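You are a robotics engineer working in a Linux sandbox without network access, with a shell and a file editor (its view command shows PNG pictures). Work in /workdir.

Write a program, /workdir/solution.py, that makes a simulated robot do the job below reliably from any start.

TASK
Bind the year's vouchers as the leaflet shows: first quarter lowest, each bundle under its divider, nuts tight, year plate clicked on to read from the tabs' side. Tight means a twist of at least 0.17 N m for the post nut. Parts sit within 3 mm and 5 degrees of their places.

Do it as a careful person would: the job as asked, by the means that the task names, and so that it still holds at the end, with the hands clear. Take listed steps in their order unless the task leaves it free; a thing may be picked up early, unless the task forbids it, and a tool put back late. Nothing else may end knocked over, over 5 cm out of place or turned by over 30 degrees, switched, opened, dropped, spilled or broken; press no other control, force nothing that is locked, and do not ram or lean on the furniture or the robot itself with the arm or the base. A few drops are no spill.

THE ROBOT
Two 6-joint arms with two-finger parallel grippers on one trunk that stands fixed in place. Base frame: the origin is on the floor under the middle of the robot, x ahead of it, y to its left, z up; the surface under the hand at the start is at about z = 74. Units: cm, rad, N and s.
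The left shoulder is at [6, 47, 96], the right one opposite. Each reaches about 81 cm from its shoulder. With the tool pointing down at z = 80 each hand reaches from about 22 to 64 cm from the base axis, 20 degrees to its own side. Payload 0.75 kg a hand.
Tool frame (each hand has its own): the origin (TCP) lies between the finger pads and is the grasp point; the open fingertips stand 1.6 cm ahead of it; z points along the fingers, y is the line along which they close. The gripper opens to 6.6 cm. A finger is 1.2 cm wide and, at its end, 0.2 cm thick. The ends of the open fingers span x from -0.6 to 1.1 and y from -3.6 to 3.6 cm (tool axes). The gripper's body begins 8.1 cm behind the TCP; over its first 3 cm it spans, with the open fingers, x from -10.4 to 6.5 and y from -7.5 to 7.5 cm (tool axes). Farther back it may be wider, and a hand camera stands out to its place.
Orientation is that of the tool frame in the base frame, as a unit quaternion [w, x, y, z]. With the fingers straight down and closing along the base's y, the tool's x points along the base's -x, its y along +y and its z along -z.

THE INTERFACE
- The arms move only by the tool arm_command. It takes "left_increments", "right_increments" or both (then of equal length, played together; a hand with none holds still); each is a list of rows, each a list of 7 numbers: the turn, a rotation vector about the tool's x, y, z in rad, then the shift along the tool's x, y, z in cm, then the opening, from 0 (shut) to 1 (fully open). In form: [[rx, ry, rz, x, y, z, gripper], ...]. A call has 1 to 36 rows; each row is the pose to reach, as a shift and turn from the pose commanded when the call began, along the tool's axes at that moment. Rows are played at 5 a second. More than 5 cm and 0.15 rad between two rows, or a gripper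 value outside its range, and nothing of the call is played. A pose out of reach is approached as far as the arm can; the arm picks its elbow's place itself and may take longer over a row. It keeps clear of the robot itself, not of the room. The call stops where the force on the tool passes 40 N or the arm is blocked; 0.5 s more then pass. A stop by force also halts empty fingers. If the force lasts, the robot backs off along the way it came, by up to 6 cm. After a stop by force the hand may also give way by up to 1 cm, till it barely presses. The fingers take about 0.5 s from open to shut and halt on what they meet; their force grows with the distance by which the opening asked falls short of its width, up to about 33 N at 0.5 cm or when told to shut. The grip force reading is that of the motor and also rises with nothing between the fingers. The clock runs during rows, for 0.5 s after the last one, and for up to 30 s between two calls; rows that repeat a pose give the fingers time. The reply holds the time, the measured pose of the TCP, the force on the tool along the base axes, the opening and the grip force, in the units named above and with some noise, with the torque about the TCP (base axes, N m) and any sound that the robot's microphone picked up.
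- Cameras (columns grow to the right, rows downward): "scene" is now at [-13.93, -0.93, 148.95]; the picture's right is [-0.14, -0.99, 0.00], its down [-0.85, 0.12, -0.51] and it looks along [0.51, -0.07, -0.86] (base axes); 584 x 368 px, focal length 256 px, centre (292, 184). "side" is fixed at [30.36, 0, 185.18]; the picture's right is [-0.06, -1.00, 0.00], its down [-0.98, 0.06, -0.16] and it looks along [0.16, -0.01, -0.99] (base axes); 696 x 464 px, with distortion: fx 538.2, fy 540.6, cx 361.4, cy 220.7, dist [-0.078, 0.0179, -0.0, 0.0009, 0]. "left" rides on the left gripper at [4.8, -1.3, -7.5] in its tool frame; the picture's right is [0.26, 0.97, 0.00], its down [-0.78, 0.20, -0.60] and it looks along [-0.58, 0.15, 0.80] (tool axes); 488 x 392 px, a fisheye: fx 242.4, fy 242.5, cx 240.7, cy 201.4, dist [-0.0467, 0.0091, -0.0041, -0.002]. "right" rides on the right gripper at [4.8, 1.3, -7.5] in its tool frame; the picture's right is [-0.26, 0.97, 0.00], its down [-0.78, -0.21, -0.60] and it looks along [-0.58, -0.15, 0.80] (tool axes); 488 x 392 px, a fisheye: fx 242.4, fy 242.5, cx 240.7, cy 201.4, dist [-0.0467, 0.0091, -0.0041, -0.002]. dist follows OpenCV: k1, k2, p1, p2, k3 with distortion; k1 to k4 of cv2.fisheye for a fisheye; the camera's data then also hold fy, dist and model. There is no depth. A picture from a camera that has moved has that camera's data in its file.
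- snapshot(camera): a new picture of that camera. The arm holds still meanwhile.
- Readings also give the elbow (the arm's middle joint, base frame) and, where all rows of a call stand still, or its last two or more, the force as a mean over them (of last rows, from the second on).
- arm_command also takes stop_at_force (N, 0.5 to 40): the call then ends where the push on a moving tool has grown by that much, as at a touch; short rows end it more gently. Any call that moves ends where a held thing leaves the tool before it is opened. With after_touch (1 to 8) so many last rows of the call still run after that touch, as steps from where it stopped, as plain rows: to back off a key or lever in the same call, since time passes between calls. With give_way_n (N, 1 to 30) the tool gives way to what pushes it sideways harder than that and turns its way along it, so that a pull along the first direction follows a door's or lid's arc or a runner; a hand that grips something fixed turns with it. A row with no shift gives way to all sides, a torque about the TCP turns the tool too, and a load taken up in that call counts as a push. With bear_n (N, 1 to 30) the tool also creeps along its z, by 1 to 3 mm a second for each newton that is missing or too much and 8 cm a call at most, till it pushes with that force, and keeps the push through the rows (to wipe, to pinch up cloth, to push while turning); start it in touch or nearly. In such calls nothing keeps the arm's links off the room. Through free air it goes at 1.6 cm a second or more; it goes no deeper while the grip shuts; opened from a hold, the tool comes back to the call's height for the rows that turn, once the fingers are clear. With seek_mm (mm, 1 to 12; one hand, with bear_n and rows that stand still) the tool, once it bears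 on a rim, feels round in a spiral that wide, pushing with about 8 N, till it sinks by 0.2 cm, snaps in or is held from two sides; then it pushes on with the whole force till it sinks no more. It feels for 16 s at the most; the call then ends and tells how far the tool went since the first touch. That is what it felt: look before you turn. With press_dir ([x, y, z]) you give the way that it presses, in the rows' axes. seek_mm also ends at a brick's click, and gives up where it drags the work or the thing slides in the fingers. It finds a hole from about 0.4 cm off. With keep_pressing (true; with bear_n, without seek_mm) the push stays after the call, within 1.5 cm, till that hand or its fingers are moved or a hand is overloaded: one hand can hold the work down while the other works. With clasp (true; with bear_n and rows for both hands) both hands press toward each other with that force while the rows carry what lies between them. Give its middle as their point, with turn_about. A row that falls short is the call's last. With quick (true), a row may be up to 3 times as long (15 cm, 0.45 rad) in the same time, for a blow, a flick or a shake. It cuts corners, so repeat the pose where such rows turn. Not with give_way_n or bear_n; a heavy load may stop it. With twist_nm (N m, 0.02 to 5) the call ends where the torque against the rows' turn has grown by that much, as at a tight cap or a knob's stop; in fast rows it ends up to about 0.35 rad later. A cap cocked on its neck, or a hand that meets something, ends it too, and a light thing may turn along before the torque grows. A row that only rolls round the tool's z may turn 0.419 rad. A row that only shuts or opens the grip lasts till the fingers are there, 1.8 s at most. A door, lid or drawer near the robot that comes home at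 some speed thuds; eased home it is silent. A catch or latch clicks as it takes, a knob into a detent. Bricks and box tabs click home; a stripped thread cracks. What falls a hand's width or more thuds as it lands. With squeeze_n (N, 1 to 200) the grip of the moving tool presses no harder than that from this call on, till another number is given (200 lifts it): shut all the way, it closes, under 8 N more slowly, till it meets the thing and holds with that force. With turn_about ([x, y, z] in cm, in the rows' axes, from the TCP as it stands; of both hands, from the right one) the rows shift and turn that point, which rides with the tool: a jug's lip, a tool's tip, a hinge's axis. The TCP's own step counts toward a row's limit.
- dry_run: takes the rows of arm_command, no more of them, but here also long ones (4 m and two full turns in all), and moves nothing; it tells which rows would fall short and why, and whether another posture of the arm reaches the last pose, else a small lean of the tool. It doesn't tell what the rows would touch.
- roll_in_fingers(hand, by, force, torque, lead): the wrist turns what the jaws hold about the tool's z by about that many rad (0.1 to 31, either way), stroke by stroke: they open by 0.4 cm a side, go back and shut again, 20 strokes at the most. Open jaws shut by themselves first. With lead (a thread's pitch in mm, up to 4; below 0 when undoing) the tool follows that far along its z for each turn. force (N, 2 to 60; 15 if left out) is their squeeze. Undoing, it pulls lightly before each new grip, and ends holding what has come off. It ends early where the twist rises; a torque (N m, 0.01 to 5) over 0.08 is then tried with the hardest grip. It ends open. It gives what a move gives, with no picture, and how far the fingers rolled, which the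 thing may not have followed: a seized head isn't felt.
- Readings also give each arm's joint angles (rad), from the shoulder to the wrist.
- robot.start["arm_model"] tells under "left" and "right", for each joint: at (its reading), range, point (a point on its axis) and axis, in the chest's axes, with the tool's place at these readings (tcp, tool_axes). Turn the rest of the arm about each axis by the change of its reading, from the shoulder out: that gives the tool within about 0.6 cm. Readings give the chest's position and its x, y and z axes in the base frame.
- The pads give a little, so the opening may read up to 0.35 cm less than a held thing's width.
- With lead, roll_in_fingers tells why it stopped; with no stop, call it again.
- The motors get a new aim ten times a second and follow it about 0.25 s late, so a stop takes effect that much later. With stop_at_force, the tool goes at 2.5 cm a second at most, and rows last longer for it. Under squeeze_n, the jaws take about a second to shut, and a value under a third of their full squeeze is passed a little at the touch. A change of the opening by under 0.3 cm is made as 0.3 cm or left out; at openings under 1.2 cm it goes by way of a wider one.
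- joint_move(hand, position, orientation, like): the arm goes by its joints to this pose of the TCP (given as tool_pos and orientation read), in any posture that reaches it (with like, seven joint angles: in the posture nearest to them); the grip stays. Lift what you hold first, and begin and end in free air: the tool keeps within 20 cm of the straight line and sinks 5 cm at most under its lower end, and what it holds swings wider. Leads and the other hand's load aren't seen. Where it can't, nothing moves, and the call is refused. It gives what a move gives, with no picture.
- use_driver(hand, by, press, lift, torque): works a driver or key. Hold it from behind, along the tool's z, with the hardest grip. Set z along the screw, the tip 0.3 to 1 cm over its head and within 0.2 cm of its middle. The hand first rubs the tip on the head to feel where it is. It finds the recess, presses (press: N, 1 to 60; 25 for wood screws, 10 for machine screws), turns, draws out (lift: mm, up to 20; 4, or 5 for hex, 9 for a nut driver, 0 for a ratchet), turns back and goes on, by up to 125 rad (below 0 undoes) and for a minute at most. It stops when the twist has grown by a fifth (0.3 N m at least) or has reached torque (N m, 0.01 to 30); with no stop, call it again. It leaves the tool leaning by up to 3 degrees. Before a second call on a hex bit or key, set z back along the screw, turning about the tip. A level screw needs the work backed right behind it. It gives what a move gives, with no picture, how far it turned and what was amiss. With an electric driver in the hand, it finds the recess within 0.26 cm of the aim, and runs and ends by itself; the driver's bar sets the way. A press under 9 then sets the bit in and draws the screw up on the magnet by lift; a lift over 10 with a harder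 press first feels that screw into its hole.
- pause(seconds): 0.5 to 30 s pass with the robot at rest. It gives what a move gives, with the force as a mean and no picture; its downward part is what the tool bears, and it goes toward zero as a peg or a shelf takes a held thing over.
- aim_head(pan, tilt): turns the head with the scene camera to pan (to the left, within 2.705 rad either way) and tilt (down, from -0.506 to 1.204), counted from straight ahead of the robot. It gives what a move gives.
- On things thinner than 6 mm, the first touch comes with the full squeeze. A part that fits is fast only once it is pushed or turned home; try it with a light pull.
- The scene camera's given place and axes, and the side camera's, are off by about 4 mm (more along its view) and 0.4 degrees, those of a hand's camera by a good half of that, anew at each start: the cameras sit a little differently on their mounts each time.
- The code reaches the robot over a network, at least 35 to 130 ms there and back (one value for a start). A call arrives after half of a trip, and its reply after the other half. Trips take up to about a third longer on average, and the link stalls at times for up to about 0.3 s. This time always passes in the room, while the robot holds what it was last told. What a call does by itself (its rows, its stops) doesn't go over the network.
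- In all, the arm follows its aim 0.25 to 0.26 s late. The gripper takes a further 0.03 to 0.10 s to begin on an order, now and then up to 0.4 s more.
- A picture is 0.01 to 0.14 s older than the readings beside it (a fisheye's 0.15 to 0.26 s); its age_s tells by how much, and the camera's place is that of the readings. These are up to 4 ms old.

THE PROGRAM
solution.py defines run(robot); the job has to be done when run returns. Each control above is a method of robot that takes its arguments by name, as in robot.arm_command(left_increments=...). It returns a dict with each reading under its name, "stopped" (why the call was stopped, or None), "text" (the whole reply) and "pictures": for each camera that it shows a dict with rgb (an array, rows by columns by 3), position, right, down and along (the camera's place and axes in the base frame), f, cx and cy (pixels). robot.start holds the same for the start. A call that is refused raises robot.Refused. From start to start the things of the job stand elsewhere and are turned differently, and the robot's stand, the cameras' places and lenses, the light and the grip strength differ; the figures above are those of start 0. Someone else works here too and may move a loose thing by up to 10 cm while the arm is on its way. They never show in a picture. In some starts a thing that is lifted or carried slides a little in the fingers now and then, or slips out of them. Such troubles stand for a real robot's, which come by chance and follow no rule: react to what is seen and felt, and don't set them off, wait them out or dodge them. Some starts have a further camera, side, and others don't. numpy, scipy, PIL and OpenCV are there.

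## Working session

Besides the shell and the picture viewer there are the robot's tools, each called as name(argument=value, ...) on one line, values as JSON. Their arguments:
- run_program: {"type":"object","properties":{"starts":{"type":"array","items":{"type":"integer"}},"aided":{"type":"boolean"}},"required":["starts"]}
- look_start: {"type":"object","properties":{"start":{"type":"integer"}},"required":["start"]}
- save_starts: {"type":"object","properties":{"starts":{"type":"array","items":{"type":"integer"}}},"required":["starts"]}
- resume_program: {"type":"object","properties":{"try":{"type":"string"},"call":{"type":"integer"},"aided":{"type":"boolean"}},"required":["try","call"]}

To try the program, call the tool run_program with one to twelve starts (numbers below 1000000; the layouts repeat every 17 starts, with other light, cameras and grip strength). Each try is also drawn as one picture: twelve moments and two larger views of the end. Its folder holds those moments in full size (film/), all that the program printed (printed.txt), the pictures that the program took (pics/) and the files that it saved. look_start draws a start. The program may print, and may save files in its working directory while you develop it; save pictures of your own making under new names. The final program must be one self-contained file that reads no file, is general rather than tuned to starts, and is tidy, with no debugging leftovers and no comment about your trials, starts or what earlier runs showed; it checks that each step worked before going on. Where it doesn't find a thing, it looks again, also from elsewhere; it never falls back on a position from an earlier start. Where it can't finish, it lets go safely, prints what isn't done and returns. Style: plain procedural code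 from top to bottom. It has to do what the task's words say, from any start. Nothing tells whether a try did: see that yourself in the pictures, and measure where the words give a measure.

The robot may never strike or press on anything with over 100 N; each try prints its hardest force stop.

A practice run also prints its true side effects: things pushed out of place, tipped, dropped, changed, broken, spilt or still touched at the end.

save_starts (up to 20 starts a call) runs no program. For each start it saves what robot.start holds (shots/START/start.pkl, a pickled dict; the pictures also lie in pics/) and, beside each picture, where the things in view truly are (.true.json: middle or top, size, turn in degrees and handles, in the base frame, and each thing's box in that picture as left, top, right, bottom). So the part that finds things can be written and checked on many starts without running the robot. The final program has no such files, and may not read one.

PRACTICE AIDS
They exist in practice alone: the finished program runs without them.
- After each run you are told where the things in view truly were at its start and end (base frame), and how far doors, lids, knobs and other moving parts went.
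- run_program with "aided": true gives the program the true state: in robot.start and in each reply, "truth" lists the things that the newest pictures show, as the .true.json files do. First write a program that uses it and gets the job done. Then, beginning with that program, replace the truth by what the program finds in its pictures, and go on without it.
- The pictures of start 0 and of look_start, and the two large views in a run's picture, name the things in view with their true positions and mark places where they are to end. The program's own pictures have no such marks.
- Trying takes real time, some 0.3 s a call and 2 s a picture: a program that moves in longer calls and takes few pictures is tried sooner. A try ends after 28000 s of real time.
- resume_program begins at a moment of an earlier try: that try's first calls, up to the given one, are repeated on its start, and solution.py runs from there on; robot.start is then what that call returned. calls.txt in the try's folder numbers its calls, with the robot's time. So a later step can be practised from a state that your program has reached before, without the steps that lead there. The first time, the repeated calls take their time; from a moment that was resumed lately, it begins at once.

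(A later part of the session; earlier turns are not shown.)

View /workdir/runs/041_start519/film.png

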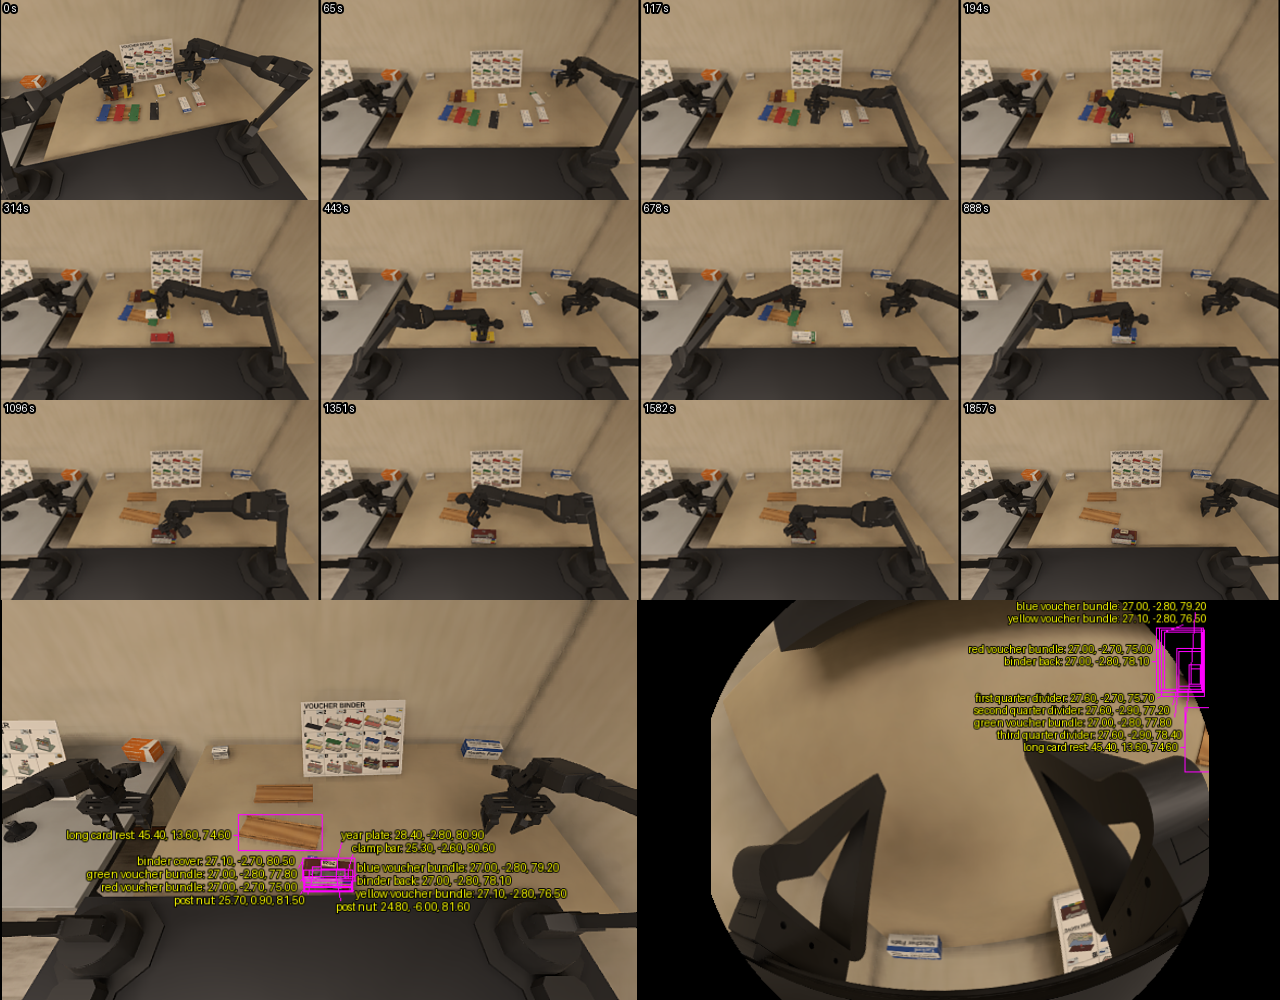

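run_program(starts=[511,512,513,514,515,516], aided=false)

```text
start 511: the program ran to its end; ended at 1539 s after 754 calls; force stops 0; side effects: none; picture: runs/042_start511/film.png
truly, at the start (base frame, cm): binder back middle [37.2, 4.8, 78.1], turned -146.0 degrees; red voucher bundle middle [35.2, -26.0, 74.5], turned 87.0 degrees; first quarter divider middle [38.6, 32.6, 75.3], turned -157.0 degrees; yellow voucher bundle middle [48.0, -10.0, 74.7], turned -3.0 degrees; second quarter divider middle [65.0, 25.6, 75.3], turned 180.0 degrees; green voucher bundle middle [77.1, -34.5, 74.5], turned 114.0 degrees; third quarter divider middle [42.5, 23.1, 75.3], turned -157.0 degrees; blue voucher bundle middle [63.2, -10.0, 74.6], turned 52.0 degrees; fourth quarter divider middle [34.7, 42.0, 75.3], turned -157.0 degrees; binder cover middle [65.0, 35.0, 75.6], turned 180.0 degrees; clamp bar middle [65.0, 42.2, 75.4], turned 180.0 degrees; post nut middle [60.1, -24.2, 74.6], turned -31.0 degrees; post nut middle [30.9, -6.1, 74.6], turned -160.0 degrees; year plate middle [60.1, 8.0, 74.4], turned 133.0 degrees; long card rest middle [38.8, 32.0, 74.6], turned -67.0 degrees; short card rest middle [65.0, 32.0, 74.6], turned -90.0 degrees
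truly, at the end (base frame, cm): binder back middle [27.0, 4.8, 78.1], turned 91.0 degrees; red voucher bundle middle [27.0, 4.7, 75.0], turned 91.0 degrees; first quarter divider middle [27.5, 4.8, 75.7], turned 92.0 degrees; yellow voucher bundle middle [26.9, 4.7, 76.5], turned 91.0 degrees; second quarter divider middle [27.5, 4.7, 77.2], turned 91.0 degrees; green voucher bundle middle [27.0, 4.7, 77.8], turned 91.0 degrees; third quarter divider middle [27.5, 4.7, 78.4], turned 92.0 degrees; blue voucher bundle middle [27.0, 4.7, 79.2], turned 92.0 degrees; fourth quarter divider middle [27.5, 4.7, 79.9], turned 92.0 degrees; binder cover middle [26.9, 4.7, 80.5], turned 91.0 degrees; clamp bar middle [25.2, 4.7, 80.6], turned 92.0 degrees; post nut middle [25.1, 8.2, 81.5], turned 86.0 degrees; post nut middle [25.3, 1.2, 81.6], turned 42.0 degrees; year plate middle [28.2, 4.7, 80.9], turned 92.0 degrees; long card rest middle [38.8, 32.0, 74.6], turned -67.0 degrees; short card rest middle [65.0, 32.0, 74.6], turned -90.0 degrees
All layers and both nuts are on, and the plate has snapped on.
The first nut took a twist of 0.27 N m.
The second nut took a twist of 0.24 N m.

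start 512: the program ran to its end; ended at 1842 s after 848 calls; force stops 0; side effects: none; picture: runs/042_start512/film.png
truly, at the start (base frame, cm): binder back middle [43.3, 7.8, 78.1], turned 46.0 degrees; red voucher bundle middle [40.1, -32.7, 74.5], turned -159.0 degrees; first quarter divider middle [42.5, 36.2, 75.3], turned 178.0 degrees; yellow voucher bundle middle [44.1, -8.9, 74.7], turned -24.0 degrees; second quarter divider middle [65.0, 24.5, 75.3], turned 179.0 degrees; green voucher bundle middle [60.8, -3.3, 74.5], turned 17.0 degrees; third quarter divider middle [42.2, 26.0, 75.3], turned 178.0 degrees; blue voucher bundle middle [63.4, 8.1, 74.6], turned 169.0 degrees; fourth quarter divider middle [42.8, 46.4, 75.3], turned 178.0 degrees; binder cover middle [65.2, 34.0, 75.6], turned 179.0 degrees; clamp bar middle [65.3, 41.2, 75.4], turned 179.0 degrees; post nut middle [68.3, -21.7, 74.6], turned -167.0 degrees; post nut middle [45.3, -20.8, 74.6], turned 55.0 degrees; year plate middle [60.8, -35.7, 74.4], turned -126.0 degrees; long card rest middle [42.5, 35.6, 74.6], turned -92.0 degrees; short card rest middle [65.1, 31.0, 74.6], turned -91.0 degrees
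truly, at the end (base frame, cm): binder back middle [28.1, -2.3, 78.1], turned 91.0 degrees; red voucher bundle middle [28.2, -2.2, 75.0], turned 91.0 degrees; first quarter divider middle [28.6, -2.2, 75.7], turned 91.0 degrees; yellow voucher bundle middle [28.0, -2.3, 76.5], turned 91.0 degrees; second quarter divider middle [28.6, -2.3, 77.2], turned 91.0 degrees; green voucher bundle middle [28.1, -2.3, 77.8], turned 92.0 degrees; third quarter divider middle [28.6, -2.2, 78.4], turned 91.0 degrees; blue voucher bundle middle [28.1, -2.3, 79.2], turned 91.0 degrees; fourth quarter divider middle [28.6, -2.3, 79.9], turned 91.0 degrees; binder cover middle [28.1, -2.3, 80.5], turned 92.0 degrees; clamp bar middle [26.4, -2.4, 80.7], turned 91.0 degrees; post nut middle [26.2, 1.2, 81.6], turned 62.0 degrees; post nut middle [26.4, -5.8, 81.6], turned -25.0 degrees; year plate middle [29.4, -2.3, 80.9], turned 92.0 degrees; long card rest middle [42.5, 35.6, 74.6], turned -92.0 degrees; short card rest middle [65.1, 31.0, 74.6], turned -91.0 degrees
All layers and both nuts are on, and the plate has snapped on.
The first nut took a twist of 0.27 N m.
The second nut took a twist of 0.27 N m.

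start 513: the program ran to its end; ended at 1689 s after 863 calls; force stops 0; side effects: none; picture: runs/042_start513/film.png
truly, at the start (base frame, cm): binder back middle [42.2, -11.9, 78.1], turned -94.0 degrees; red voucher bundle middle [36.2, -27.4, 74.5], turned 6.0 degrees; first quarter divider middle [45.7, 14.6, 75.3], turned 179.0 degrees; yellow voucher bundle middle [61.0, -31.3, 74.7], turned 177.0 degrees; second quarter divider middle [66.6, 11.1, 75.3], turned -170.0 degrees; green voucher bundle middle [54.7, -65.8, 74.5], turned -115.0 degrees; third quarter divider middle [45.5, 4.4, 75.3], turned 179.0 degrees; blue voucher bundle middle [42.6, -48.0, 74.6], turned 147.0 degrees; fourth quarter divider middle [46.0, 24.8, 75.3], turned 179.0 degrees; binder cover middle [64.9, 20.4, 75.6], turned -170.0 degrees; clamp bar middle [63.7, 27.5, 75.4], turned -170.0 degrees; post nut middle [59.4, -15.7, 74.6], turned 36.0 degrees; post nut middle [66.9, -14.1, 74.6], turned -14.0 degrees; year plate middle [66.0, -21.9, 74.4], turned -179.0 degrees; long card rest middle [45.7, 14.0, 74.6], turned -91.0 degrees; short card rest middle [65.4, 17.4, 74.6], turned -80.0 degrees
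truly, at the end (base frame, cm): binder back middle [29.4, -2.4, 78.1], turned 90.0 degrees; red voucher bundle middle [29.3, -2.5, 75.0], turned 90.0 degrees; first quarter divider middle [29.9, -2.4, 75.7], turned 90.0 degrees; yellow voucher bundle middle [29.5, -2.4, 76.5], turned 90.0 degrees; second quarter divider middle [30.0, -2.5, 77.2], turned 89.0 degrees; green voucher bundle middle [29.4, -2.5, 77.8], turned 89.0 degrees; third quarter divider middle [30.0, -2.4, 78.4], turned 90.0 degrees; blue voucher bundle middle [29.3, -2.4, 79.2], turned 90.0 degrees; fourth quarter divider middle [29.9, -2.4, 79.9], turned 90.0 degrees; binder cover middle [29.5, -2.4, 80.5], turned 90.0 degrees; clamp bar middle [27.5, -2.4, 80.6], turned 90.0 degrees; post nut middle [27.6, -5.9, 81.6], turned -108.0 degrees; post nut middle [27.6, 1.1, 81.5], turned 136.0 degrees; year plate middle [30.8, -2.4, 80.9], turned 90.0 degrees; long card rest middle [45.7, 14.1, 74.6], turned -91.0 degrees
All layers and both nuts are on, and the plate has snapped on.
The first nut took a twist of 0.27 N m.
The second nut took a twist of 0.27 N m.

start 514: the program ran to its end; ended at 1961 s after 934 calls; force stops 0; side effects: none; picture: runs/042_start514/film.png
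truly, at the start (base frame, cm): binder back middle [47.3, 11.1, 78.1], turned 4.0 degrees; red voucher bundle middle [37.3, -32.3, 74.5], turned -127.0 degrees; first quarter divider middle [41.1, 35.1, 75.3], turned -177.0 degrees; yellow voucher bundle middle [42.1, -4.9, 74.7], turned -1.0 degrees; second quarter divider middle [66.9, 27.7, 75.3], turned 170.0 degrees; green voucher bundle middle [66.4, 9.9, 74.5], turned 88.0 degrees; third quarter divider middle [41.6, 24.9, 75.3], turned -177.0 degrees; blue voucher bundle middle [45.7, -16.9, 74.6], turned 4.0 degrees; fourth quarter divider middle [40.6, 45.3, 75.3], turned -177.0 degrees; binder cover middle [68.5, 37.0, 75.6], turned 170.0 degrees; clamp bar middle [69.8, 44.1, 75.4], turned 170.0 degrees; post nut middle [60.2, 0.4, 74.6], turned 12.0 degrees; post nut middle [68.0, -28.7, 74.6], turned 20.0 degrees; year plate middle [53.5, -42.2, 74.4], turned 106.0 degrees; long card rest middle [41.1, 34.5, 74.6], turned -87.0 degrees; short card rest middle [68.0, 34.0, 74.6], turned -100.0 degrees
truly, at the end (base frame, cm): binder back middle [25.8, -4.7, 78.1], turned 87.0 degrees; red voucher bundle middle [25.7, -4.7, 75.0], turned 87.0 degrees; first quarter divider middle [26.3, -4.7, 75.7], turned 87.0 degrees; yellow voucher bundle middle [25.7, -4.7, 76.5], turned 87.0 degrees; second quarter divider middle [26.3, -4.7, 77.2], turned 88.0 degrees; green voucher bundle middle [25.9, -4.7, 77.8], turned 87.0 degrees; third quarter divider middle [26.3, -4.6, 78.4], turned 88.0 degrees; blue voucher bundle middle [25.8, -4.7, 79.2], turned 87.0 degrees; fourth quarter divider middle [26.4, -4.7, 79.9], turned 87.0 degrees; binder cover middle [25.8, -4.7, 80.5], turned 88.0 degrees; clamp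 bar middle [24.0, -4.6, 80.6], turned 87.0 degrees; post nut middle [23.8, -8.1, 81.6], turned 118.0 degrees; post nut middle [24.2, -1.1, 81.5], turned -131.0 degrees; year plate middle [27.1, -4.7, 80.9], turned 88.0 degrees; long card rest middle [41.1, 34.5, 74.6], turned -87.0 degrees
Setback with the plate: the place for the plate can't be made out.
All layers and both nuts are on, and the plate has snapped on.
The first nut took a twist of 0.27 N m.
The second nut took a twist of 0.27 N m.

start 515: the program ran to its end; ended at 1879 s after 915 calls; force stops 0; side effects: none; picture: runs/042_start515/film.png
truly, at the start (base frame, cm): binder back middle [44.0, -2.7, 78.1], turned 162.0 degrees; red voucher bundle middle [44.5, -41.1, 74.5], turned 171.0 degrees; first quarter divider middle [41.5, 23.6, 75.3], turned 170.0 degrees; yellow voucher bundle middle [47.1, -21.8, 74.7], turned -20.0 degrees; second quarter divider middle [64.5, 15.0, 75.3], turned -177.0 degrees; green voucher bundle middle [64.9, -42.2, 74.5], turned -140.0 degrees; third quarter divider middle [39.7, 13.6, 75.3], turned 170.0 degrees; blue voucher bundle middle [62.1, -9.6, 74.6], turned 110.0 degrees; fourth quarter divider middle [43.3, 33.7, 75.3], turned 170.0 degrees; binder cover middle [64.0, 24.5, 75.6], turned -177.0 degrees; clamp bar middle [63.6, 31.7, 75.4], turned -177.0 degrees; post nut middle [59.3, -21.0, 74.6], turned 61.0 degrees; post nut middle [68.8, -22.1, 74.6], turned 107.0 degrees; year plate middle [76.4, -33.5, 74.4], turned -21.0 degrees; long card rest middle [41.4, 23.1, 74.6], turned -100.0 degrees
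truly, at the end (base frame, cm): binder back middle [29.1, -2.6, 78.1], turned 88.0 degrees; red voucher bundle middle [29.0, -2.7, 75.0], turned 88.0 degrees; first quarter divider middle [29.6, -2.5, 75.7], turned 88.0 degrees; yellow voucher bundle middle [29.2, -2.7, 76.5], turned 88.0 degrees; second quarter divider middle [29.7, -2.6, 77.2], turned 88.0 degrees; green voucher bundle middle [29.2, -2.7, 77.8], turned 88.0 degrees; third quarter divider middle [29.7, -2.6, 78.4], turned 87.0 degrees; blue voucher bundle middle [29.2, -2.6, 79.2], turned 87.0 degrees; fourth quarter divider middle [29.7, -2.6, 79.9], turned 87.0 degrees; binder cover middle [29.1, -2.7, 80.5], turned 87.0 degrees; clamp bar middle [27.3, -2.6, 80.7], turned 87.0 degrees; post nut middle [27.2, -6.0, 81.6], turned -50.0 degrees; post nut middle [27.4, 1.0, 81.5], turned -105.0 degrees; year plate middle [30.4, -2.7, 80.9], turned 86.0 degrees; long card rest middle [41.4, 23.2, 74.6], turned -100.0 degrees
Setback with the green divider: the left arm was stopped: stopped in row 9 (left hand): the held thing left the tool; the commanded pose is now the measured one.
Setback with the green divider: the left arm was stopped: stopped in row 7 (left hand): the held thing left the tool; the commanded pose is now the measured one.
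All layers and both nuts are on, and the plate has snapped on.
The first nut took a twist of 0.27 N m.
The second nut took a twist of 0.27 N m.

start 516: the program ran to its end; ended at 2239 s after 1065 calls; force stops 1, the hardest at 40 N; side effects: none; picture: runs/042_start516/film.png
truly, at the start (base frame, cm): binder back middle [48.6, 8.8, 78.1], turned 14.0 degrees; red voucher bundle middle [54.3, -12.0, 74.5], turned 52.0 degrees; first quarter divider middle [39.2, 35.2, 75.3], turned -171.0 degrees; yellow voucher bundle middle [34.7, -14.8, 74.7], turned 111.0 degrees; second quarter divider middle [64.8, 28.6, 75.3], turned 169.0 degrees; green voucher bundle middle [66.0, 9.1, 74.5], turned 128.0 degrees; third quarter divider middle [40.7, 25.1, 75.3], turned -171.0 degrees; blue voucher bundle middle [36.8, -29.0, 74.6], turned -18.0 degrees; fourth quarter divider middle [37.6, 45.3, 75.3], turned -171.0 degrees; binder cover middle [66.7, 37.8, 75.6], turned 169.0 degrees; clamp bar middle [68.1, 44.9, 75.4], turned 169.0 degrees; post nut middle [53.2, -0.5, 74.6], turned -28.0 degrees; post nut middle [62.6, -30.8, 74.6], turned 92.0 degrees; year plate middle [72.4, -24.2, 74.4], turned 106.0 degrees; long card rest middle [39.2, 34.7, 74.6], turned -81.0 degrees; short card rest middle [66.1, 34.9, 74.6], turned -101.0 degrees
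truly, at the end (base frame, cm): binder back middle [27.8, 1.8, 78.1], turned 85.0 degrees; red voucher bundle middle [27.8, 1.8, 75.0], turned 85.0 degrees; first quarter divider middle [28.3, 1.8, 75.7], turned 85.0 degrees; yellow voucher bundle middle [27.8, 1.7, 76.5], turned 85.0 degrees; second quarter divider middle [28.4, 1.8, 77.2], turned 85.0 degrees; green voucher bundle middle [27.9, 1.8, 77.8], turned 85.0 degrees; third quarter divider middle [28.3, 1.8, 78.4], turned 85.0 degrees; blue voucher bundle middle [27.8, 1.7, 79.2], turned 85.0 degrees; fourth quarter divider middle [28.4, 1.8, 79.9], turned 85.0 degrees; binder cover middle [27.8, 1.8, 80.5], turned 85.0 degrees; clamp bar middle [26.1, 1.9, 80.7], turned 85.0 degrees; post nut middle [25.7, -1.6, 81.6], turned -161.0 degrees; post nut middle [26.3, 5.4, 81.6], turned -35.0 degrees; year plate middle [29.1, 1.7, 80.9], turned 85.0 degrees; long card rest middle [39.2, 34.7, 74.6], turned -81.0 degrees; short card rest middle [66.1, 34.9, 74.6], turned -101.0 degrees
Setback with the yellow bundle: the right arm was stopped: stopped in row 9 (right hand): the held thing left the tool; the commanded pose is now the measured one.
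Setback with the blue bundle: the place for the blue bundle can't be made out.
Setback with the blue bundle: the right arm was stopped: stopped in row 5 (right hand): the force on the tool passed its limit at 40 N (the readings are from after the stop); the commanded pose is now the measured one.
Setback with the plate: the plate is not seen on the stud.
All layers and both nuts are on, and the plate has snapped on.
The first nut took a twist of 0.24 N m.
The second nut took a twist of 0.27 N m.
```

```bash
cd /workdir; for d in runs/041* runs/042*; do cmp -s solution.py $d/solution.py && echo -n "same " || echo -n "DIFF:$d "; done; echo
grep -c -E "open\(|pickle|truth|note\(|DBG|checkpoint" solution.py
echo "slip-outs:"; grep -c "left the tool" runs/04[12]*/printed.txt | grep -v ":0"
echo "tries with setbacks: $(grep -l Setback runs/04[12]*/printed.txt | wc -l)"
python3 - <<'EOF'
import numpy as np
# back, 4 bundles, 4 dividers, cover, bar, 2 nuts, plate: x, y, yaw as reported at the end
E={506:"26.3 -.6 87|26.2 -.7 87|26.3 -.7 87|26.2 -.6 87|26.3 -.7 88|26.9 -.6 87|26.9 -.7 87|26.8 -.7 88|26.8 -.6 88|26.2 -.7 87|24.5 -.6 88|24.3 -4 0|24.6 3 0|27.5 -.8 86",
507:"28.2 -.9 84|28.2 -.8 84|28.1 -.9 84|28.1 -.9 84|28.3 -.8 84|28.7 -.9 84|28.7 -1 84|28.7 -.9 84|28.7 -.9 84|28.3 -.8 84|26.4 -.6 84|26 -4.1 0|26.8 2.8 0|29.6 -1 84",
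508:"26.3 4.5 89|26.3 4.6 89|26.3 4.5 89|26.4 4.5 89|26.3 4.5 89|26.9 4.6 88|26.9 4.5 88|26.8 4.5 89|26.9 4.6 88|26.4 4.5 89|24.6 4.6 89|24.4 1.1 0|24.6 8.1 0|27.7 4.5 88",
509:"25.6 -1.6 89|25.6 -1.6 89|25.6 -1.6 89|25.7 -1.6 90|25.6 -1.7 89|26.1 -1.6 89|26.1 -1.6 90|26.2 -1.7 89|26.1 -1.6 90|25.6 -1.7 90|23.9 -1.7 89|23.8 -5.1 0|23.8 1.9 0|26.9 -1.7 90",
510:"25.8 -2.1 85|25.9 -2.2 85|25.8 -2.2 85|25.8 -2.2 85|25.8 -2.1 85|26.4 -2.2 85|26.3 -2.1 85|26.3 -2.1 85|26.3 -2.2 85|25.9 -2.1 85|24 -2 85|23.7 -5.4 0|24.4 1.5 0|27.2 -2.2 85",
519:"27 -2.8 83|27 -2.7 83|27.1 -2.8 84|27 -2.8 83|27 -2.8 83|27.6 -2.7 83|27.6 -2.9 83|27.6 -2.9 83|27.7 -2.8 83|27.1 -2.7 83|25.3 -2.6 84|24.8 -6 0|25.7 .9 0|28.4 -2.8 83",
511:"27 4.8 91|27 4.7 91|26.9 4.7 91|27 4.7 91|27 4.7 92|27.5 4.8 92|27.5 4.7 91|27.5 4.7 92|27.5 4.7 92|26.9 4.7 91|25.2 4.7 92|25.3 1.2 0|25.1 8.2 0|28.2 4.7 92",
512:"28.1 -2.3 91|28.2 -2.2 91|28 -2.3 91|28.1 -2.3 92|28.1 -2.3 91|28.6 -2.2 91|28.6 -2.3 91|28.6 -2.2 91|28.6 -2.3 91|28.1 -2.3 92|26.4 -2.4 91|26.4 -5.8 0|26.2 1.2 0|29.4 -2.3 92",
513:"29.4 -2.4 90|29.3 -2.5 90|29.5 -2.4 90|29.4 -2.5 89|29.3 -2.4 90|29.9 -2.4 90|30 -2.5 89|30 -2.4 90|29.9 -2.4 90|29.5 -2.4 90|27.5 -2.4 90|27.6 -5.9 0|27.6 1.1 0|30.8 -2.4 90",
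514:"25.8 -4.7 87|25.7 -4.7 87|25.7 -4.7 87|25.9 -4.7 87|25.8 -4.7 87|26.3 -4.7 87|26.3 -4.7 88|26.3 -4.6 88|26.4 -4.7 87|25.8 -4.7 88|24 -4.6 87|23.8 -8.1 0|24.2 -1.1 0|27.1 -4.7 88",
515:"29.1 -2.6 88|29 -2.7 88|29.2 -2.7 88|29.2 -2.7 88|29.2 -2.6 87|29.6 -2.5 88|29.7 -2.6 88|29.7 -2.6 87|29.7 -2.6 87|29.1 -2.7 87|27.3 -2.6 87|27.2 -6 0|27.4 1 0|30.4 -2.7 86",
516:"27.8 1.8 85|27.8 1.8 85|27.8 1.7 85|27.9 1.8 85|27.8 1.7 85|28.3 1.8 85|28.4 1.8 85|28.3 1.8 85|28.4 1.8 85|27.8 1.8 85|26.1 1.9 85|25.7 -1.6 0|26.3 5.4 0|29.1 1.7 85"}
G=np.array([(0,0)]*4+[(0,-.55)]*4+[(0,0),(0,1.8),(-3.5,1.8),(3.5,1.8),(0,-1.3)])
for s,t in E.items():
    a=np.array([[float(v) for v in p.split()] for p in t.split('|')]);y=np.radians(a[0,2]);R=np.array([[np.cos(y),-np.sin(y)],[np.sin(y),np.cos(y)]])
    print(s,'max off %.1f mm'%(10*np.linalg.norm((a[1:,:2]-a[0,:2])@R-G,axis=1).max()),'max turn %d deg'%np.abs(np.delete(a[1:,2],[10,11])-a[0,2]).max())
EOF
```

```text
same same same same same same same same same same same same 
0
slip-outs:
runs/041_start510/printed.txt:1
runs/041_start519/printed.txt:4
runs/042_start515/printed.txt:2
runs/042_start516/printed.txt:1
tries with setbacks: 6
506 max off 1.6 mm max turn 1 deg
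507 max off 1.4 mm max turn 0 deg
508 max off 1.2 mm max turn 1 deg
509 max off 1.6 mm max turn 1 deg
510 max off 1.4 mm max turn 0 deg
519 max off 1.9 mm max turn 1 deg
511 max off 1.6 mm max turn 1 deg
512 max off 1.4 mm max turn 1 deg
513 max off 1.4 mm max turn 1 deg
514 max off 1.4 mm max turn 1 deg
515 max off 1.4 mm max turn 2 deg
516 max off 1.1 mm max turn 0 deg
```

View /workdir/runs/042_start516/film.png

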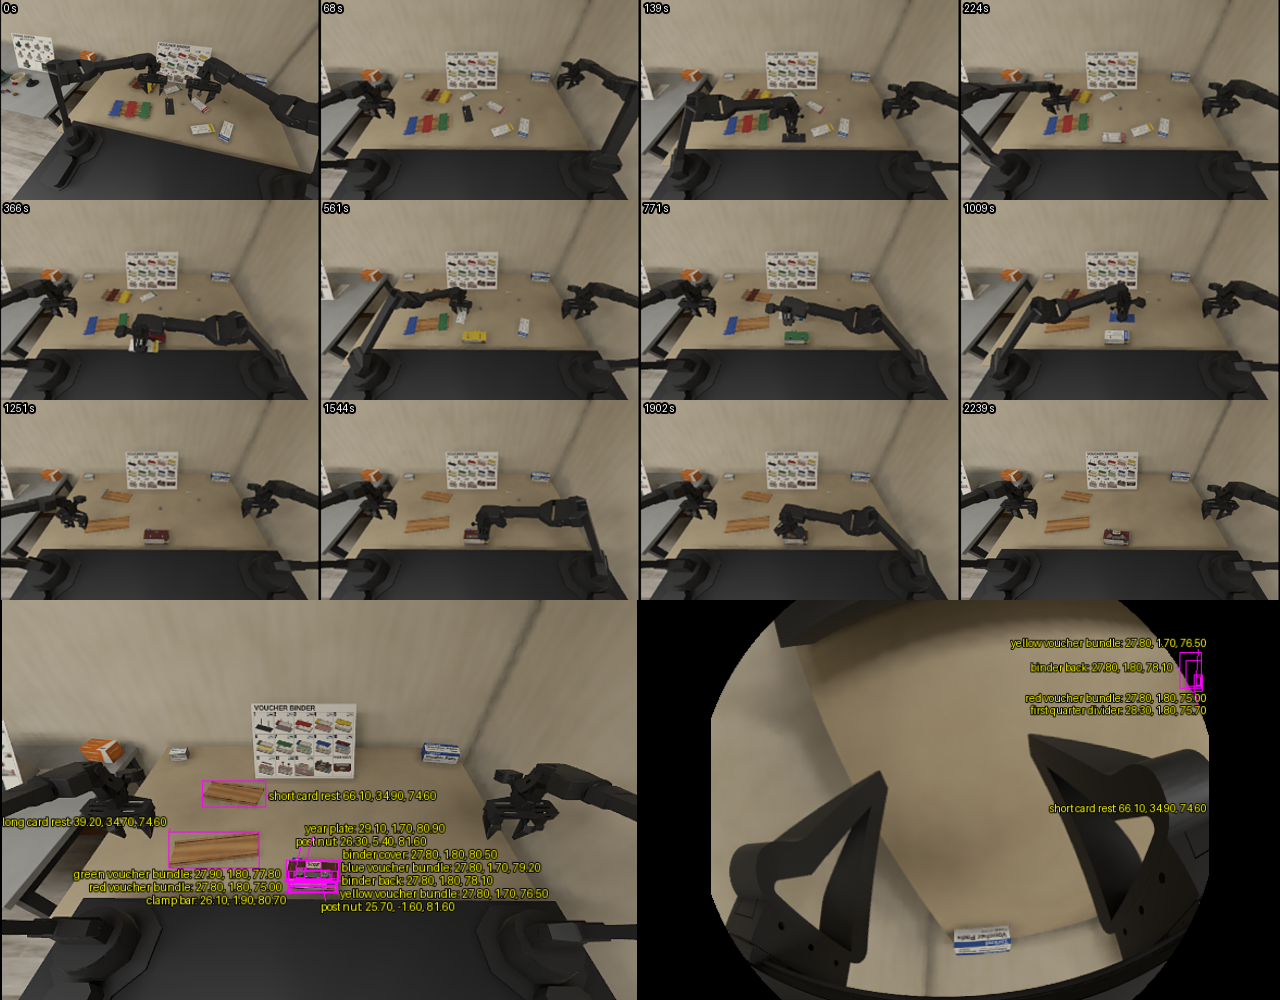

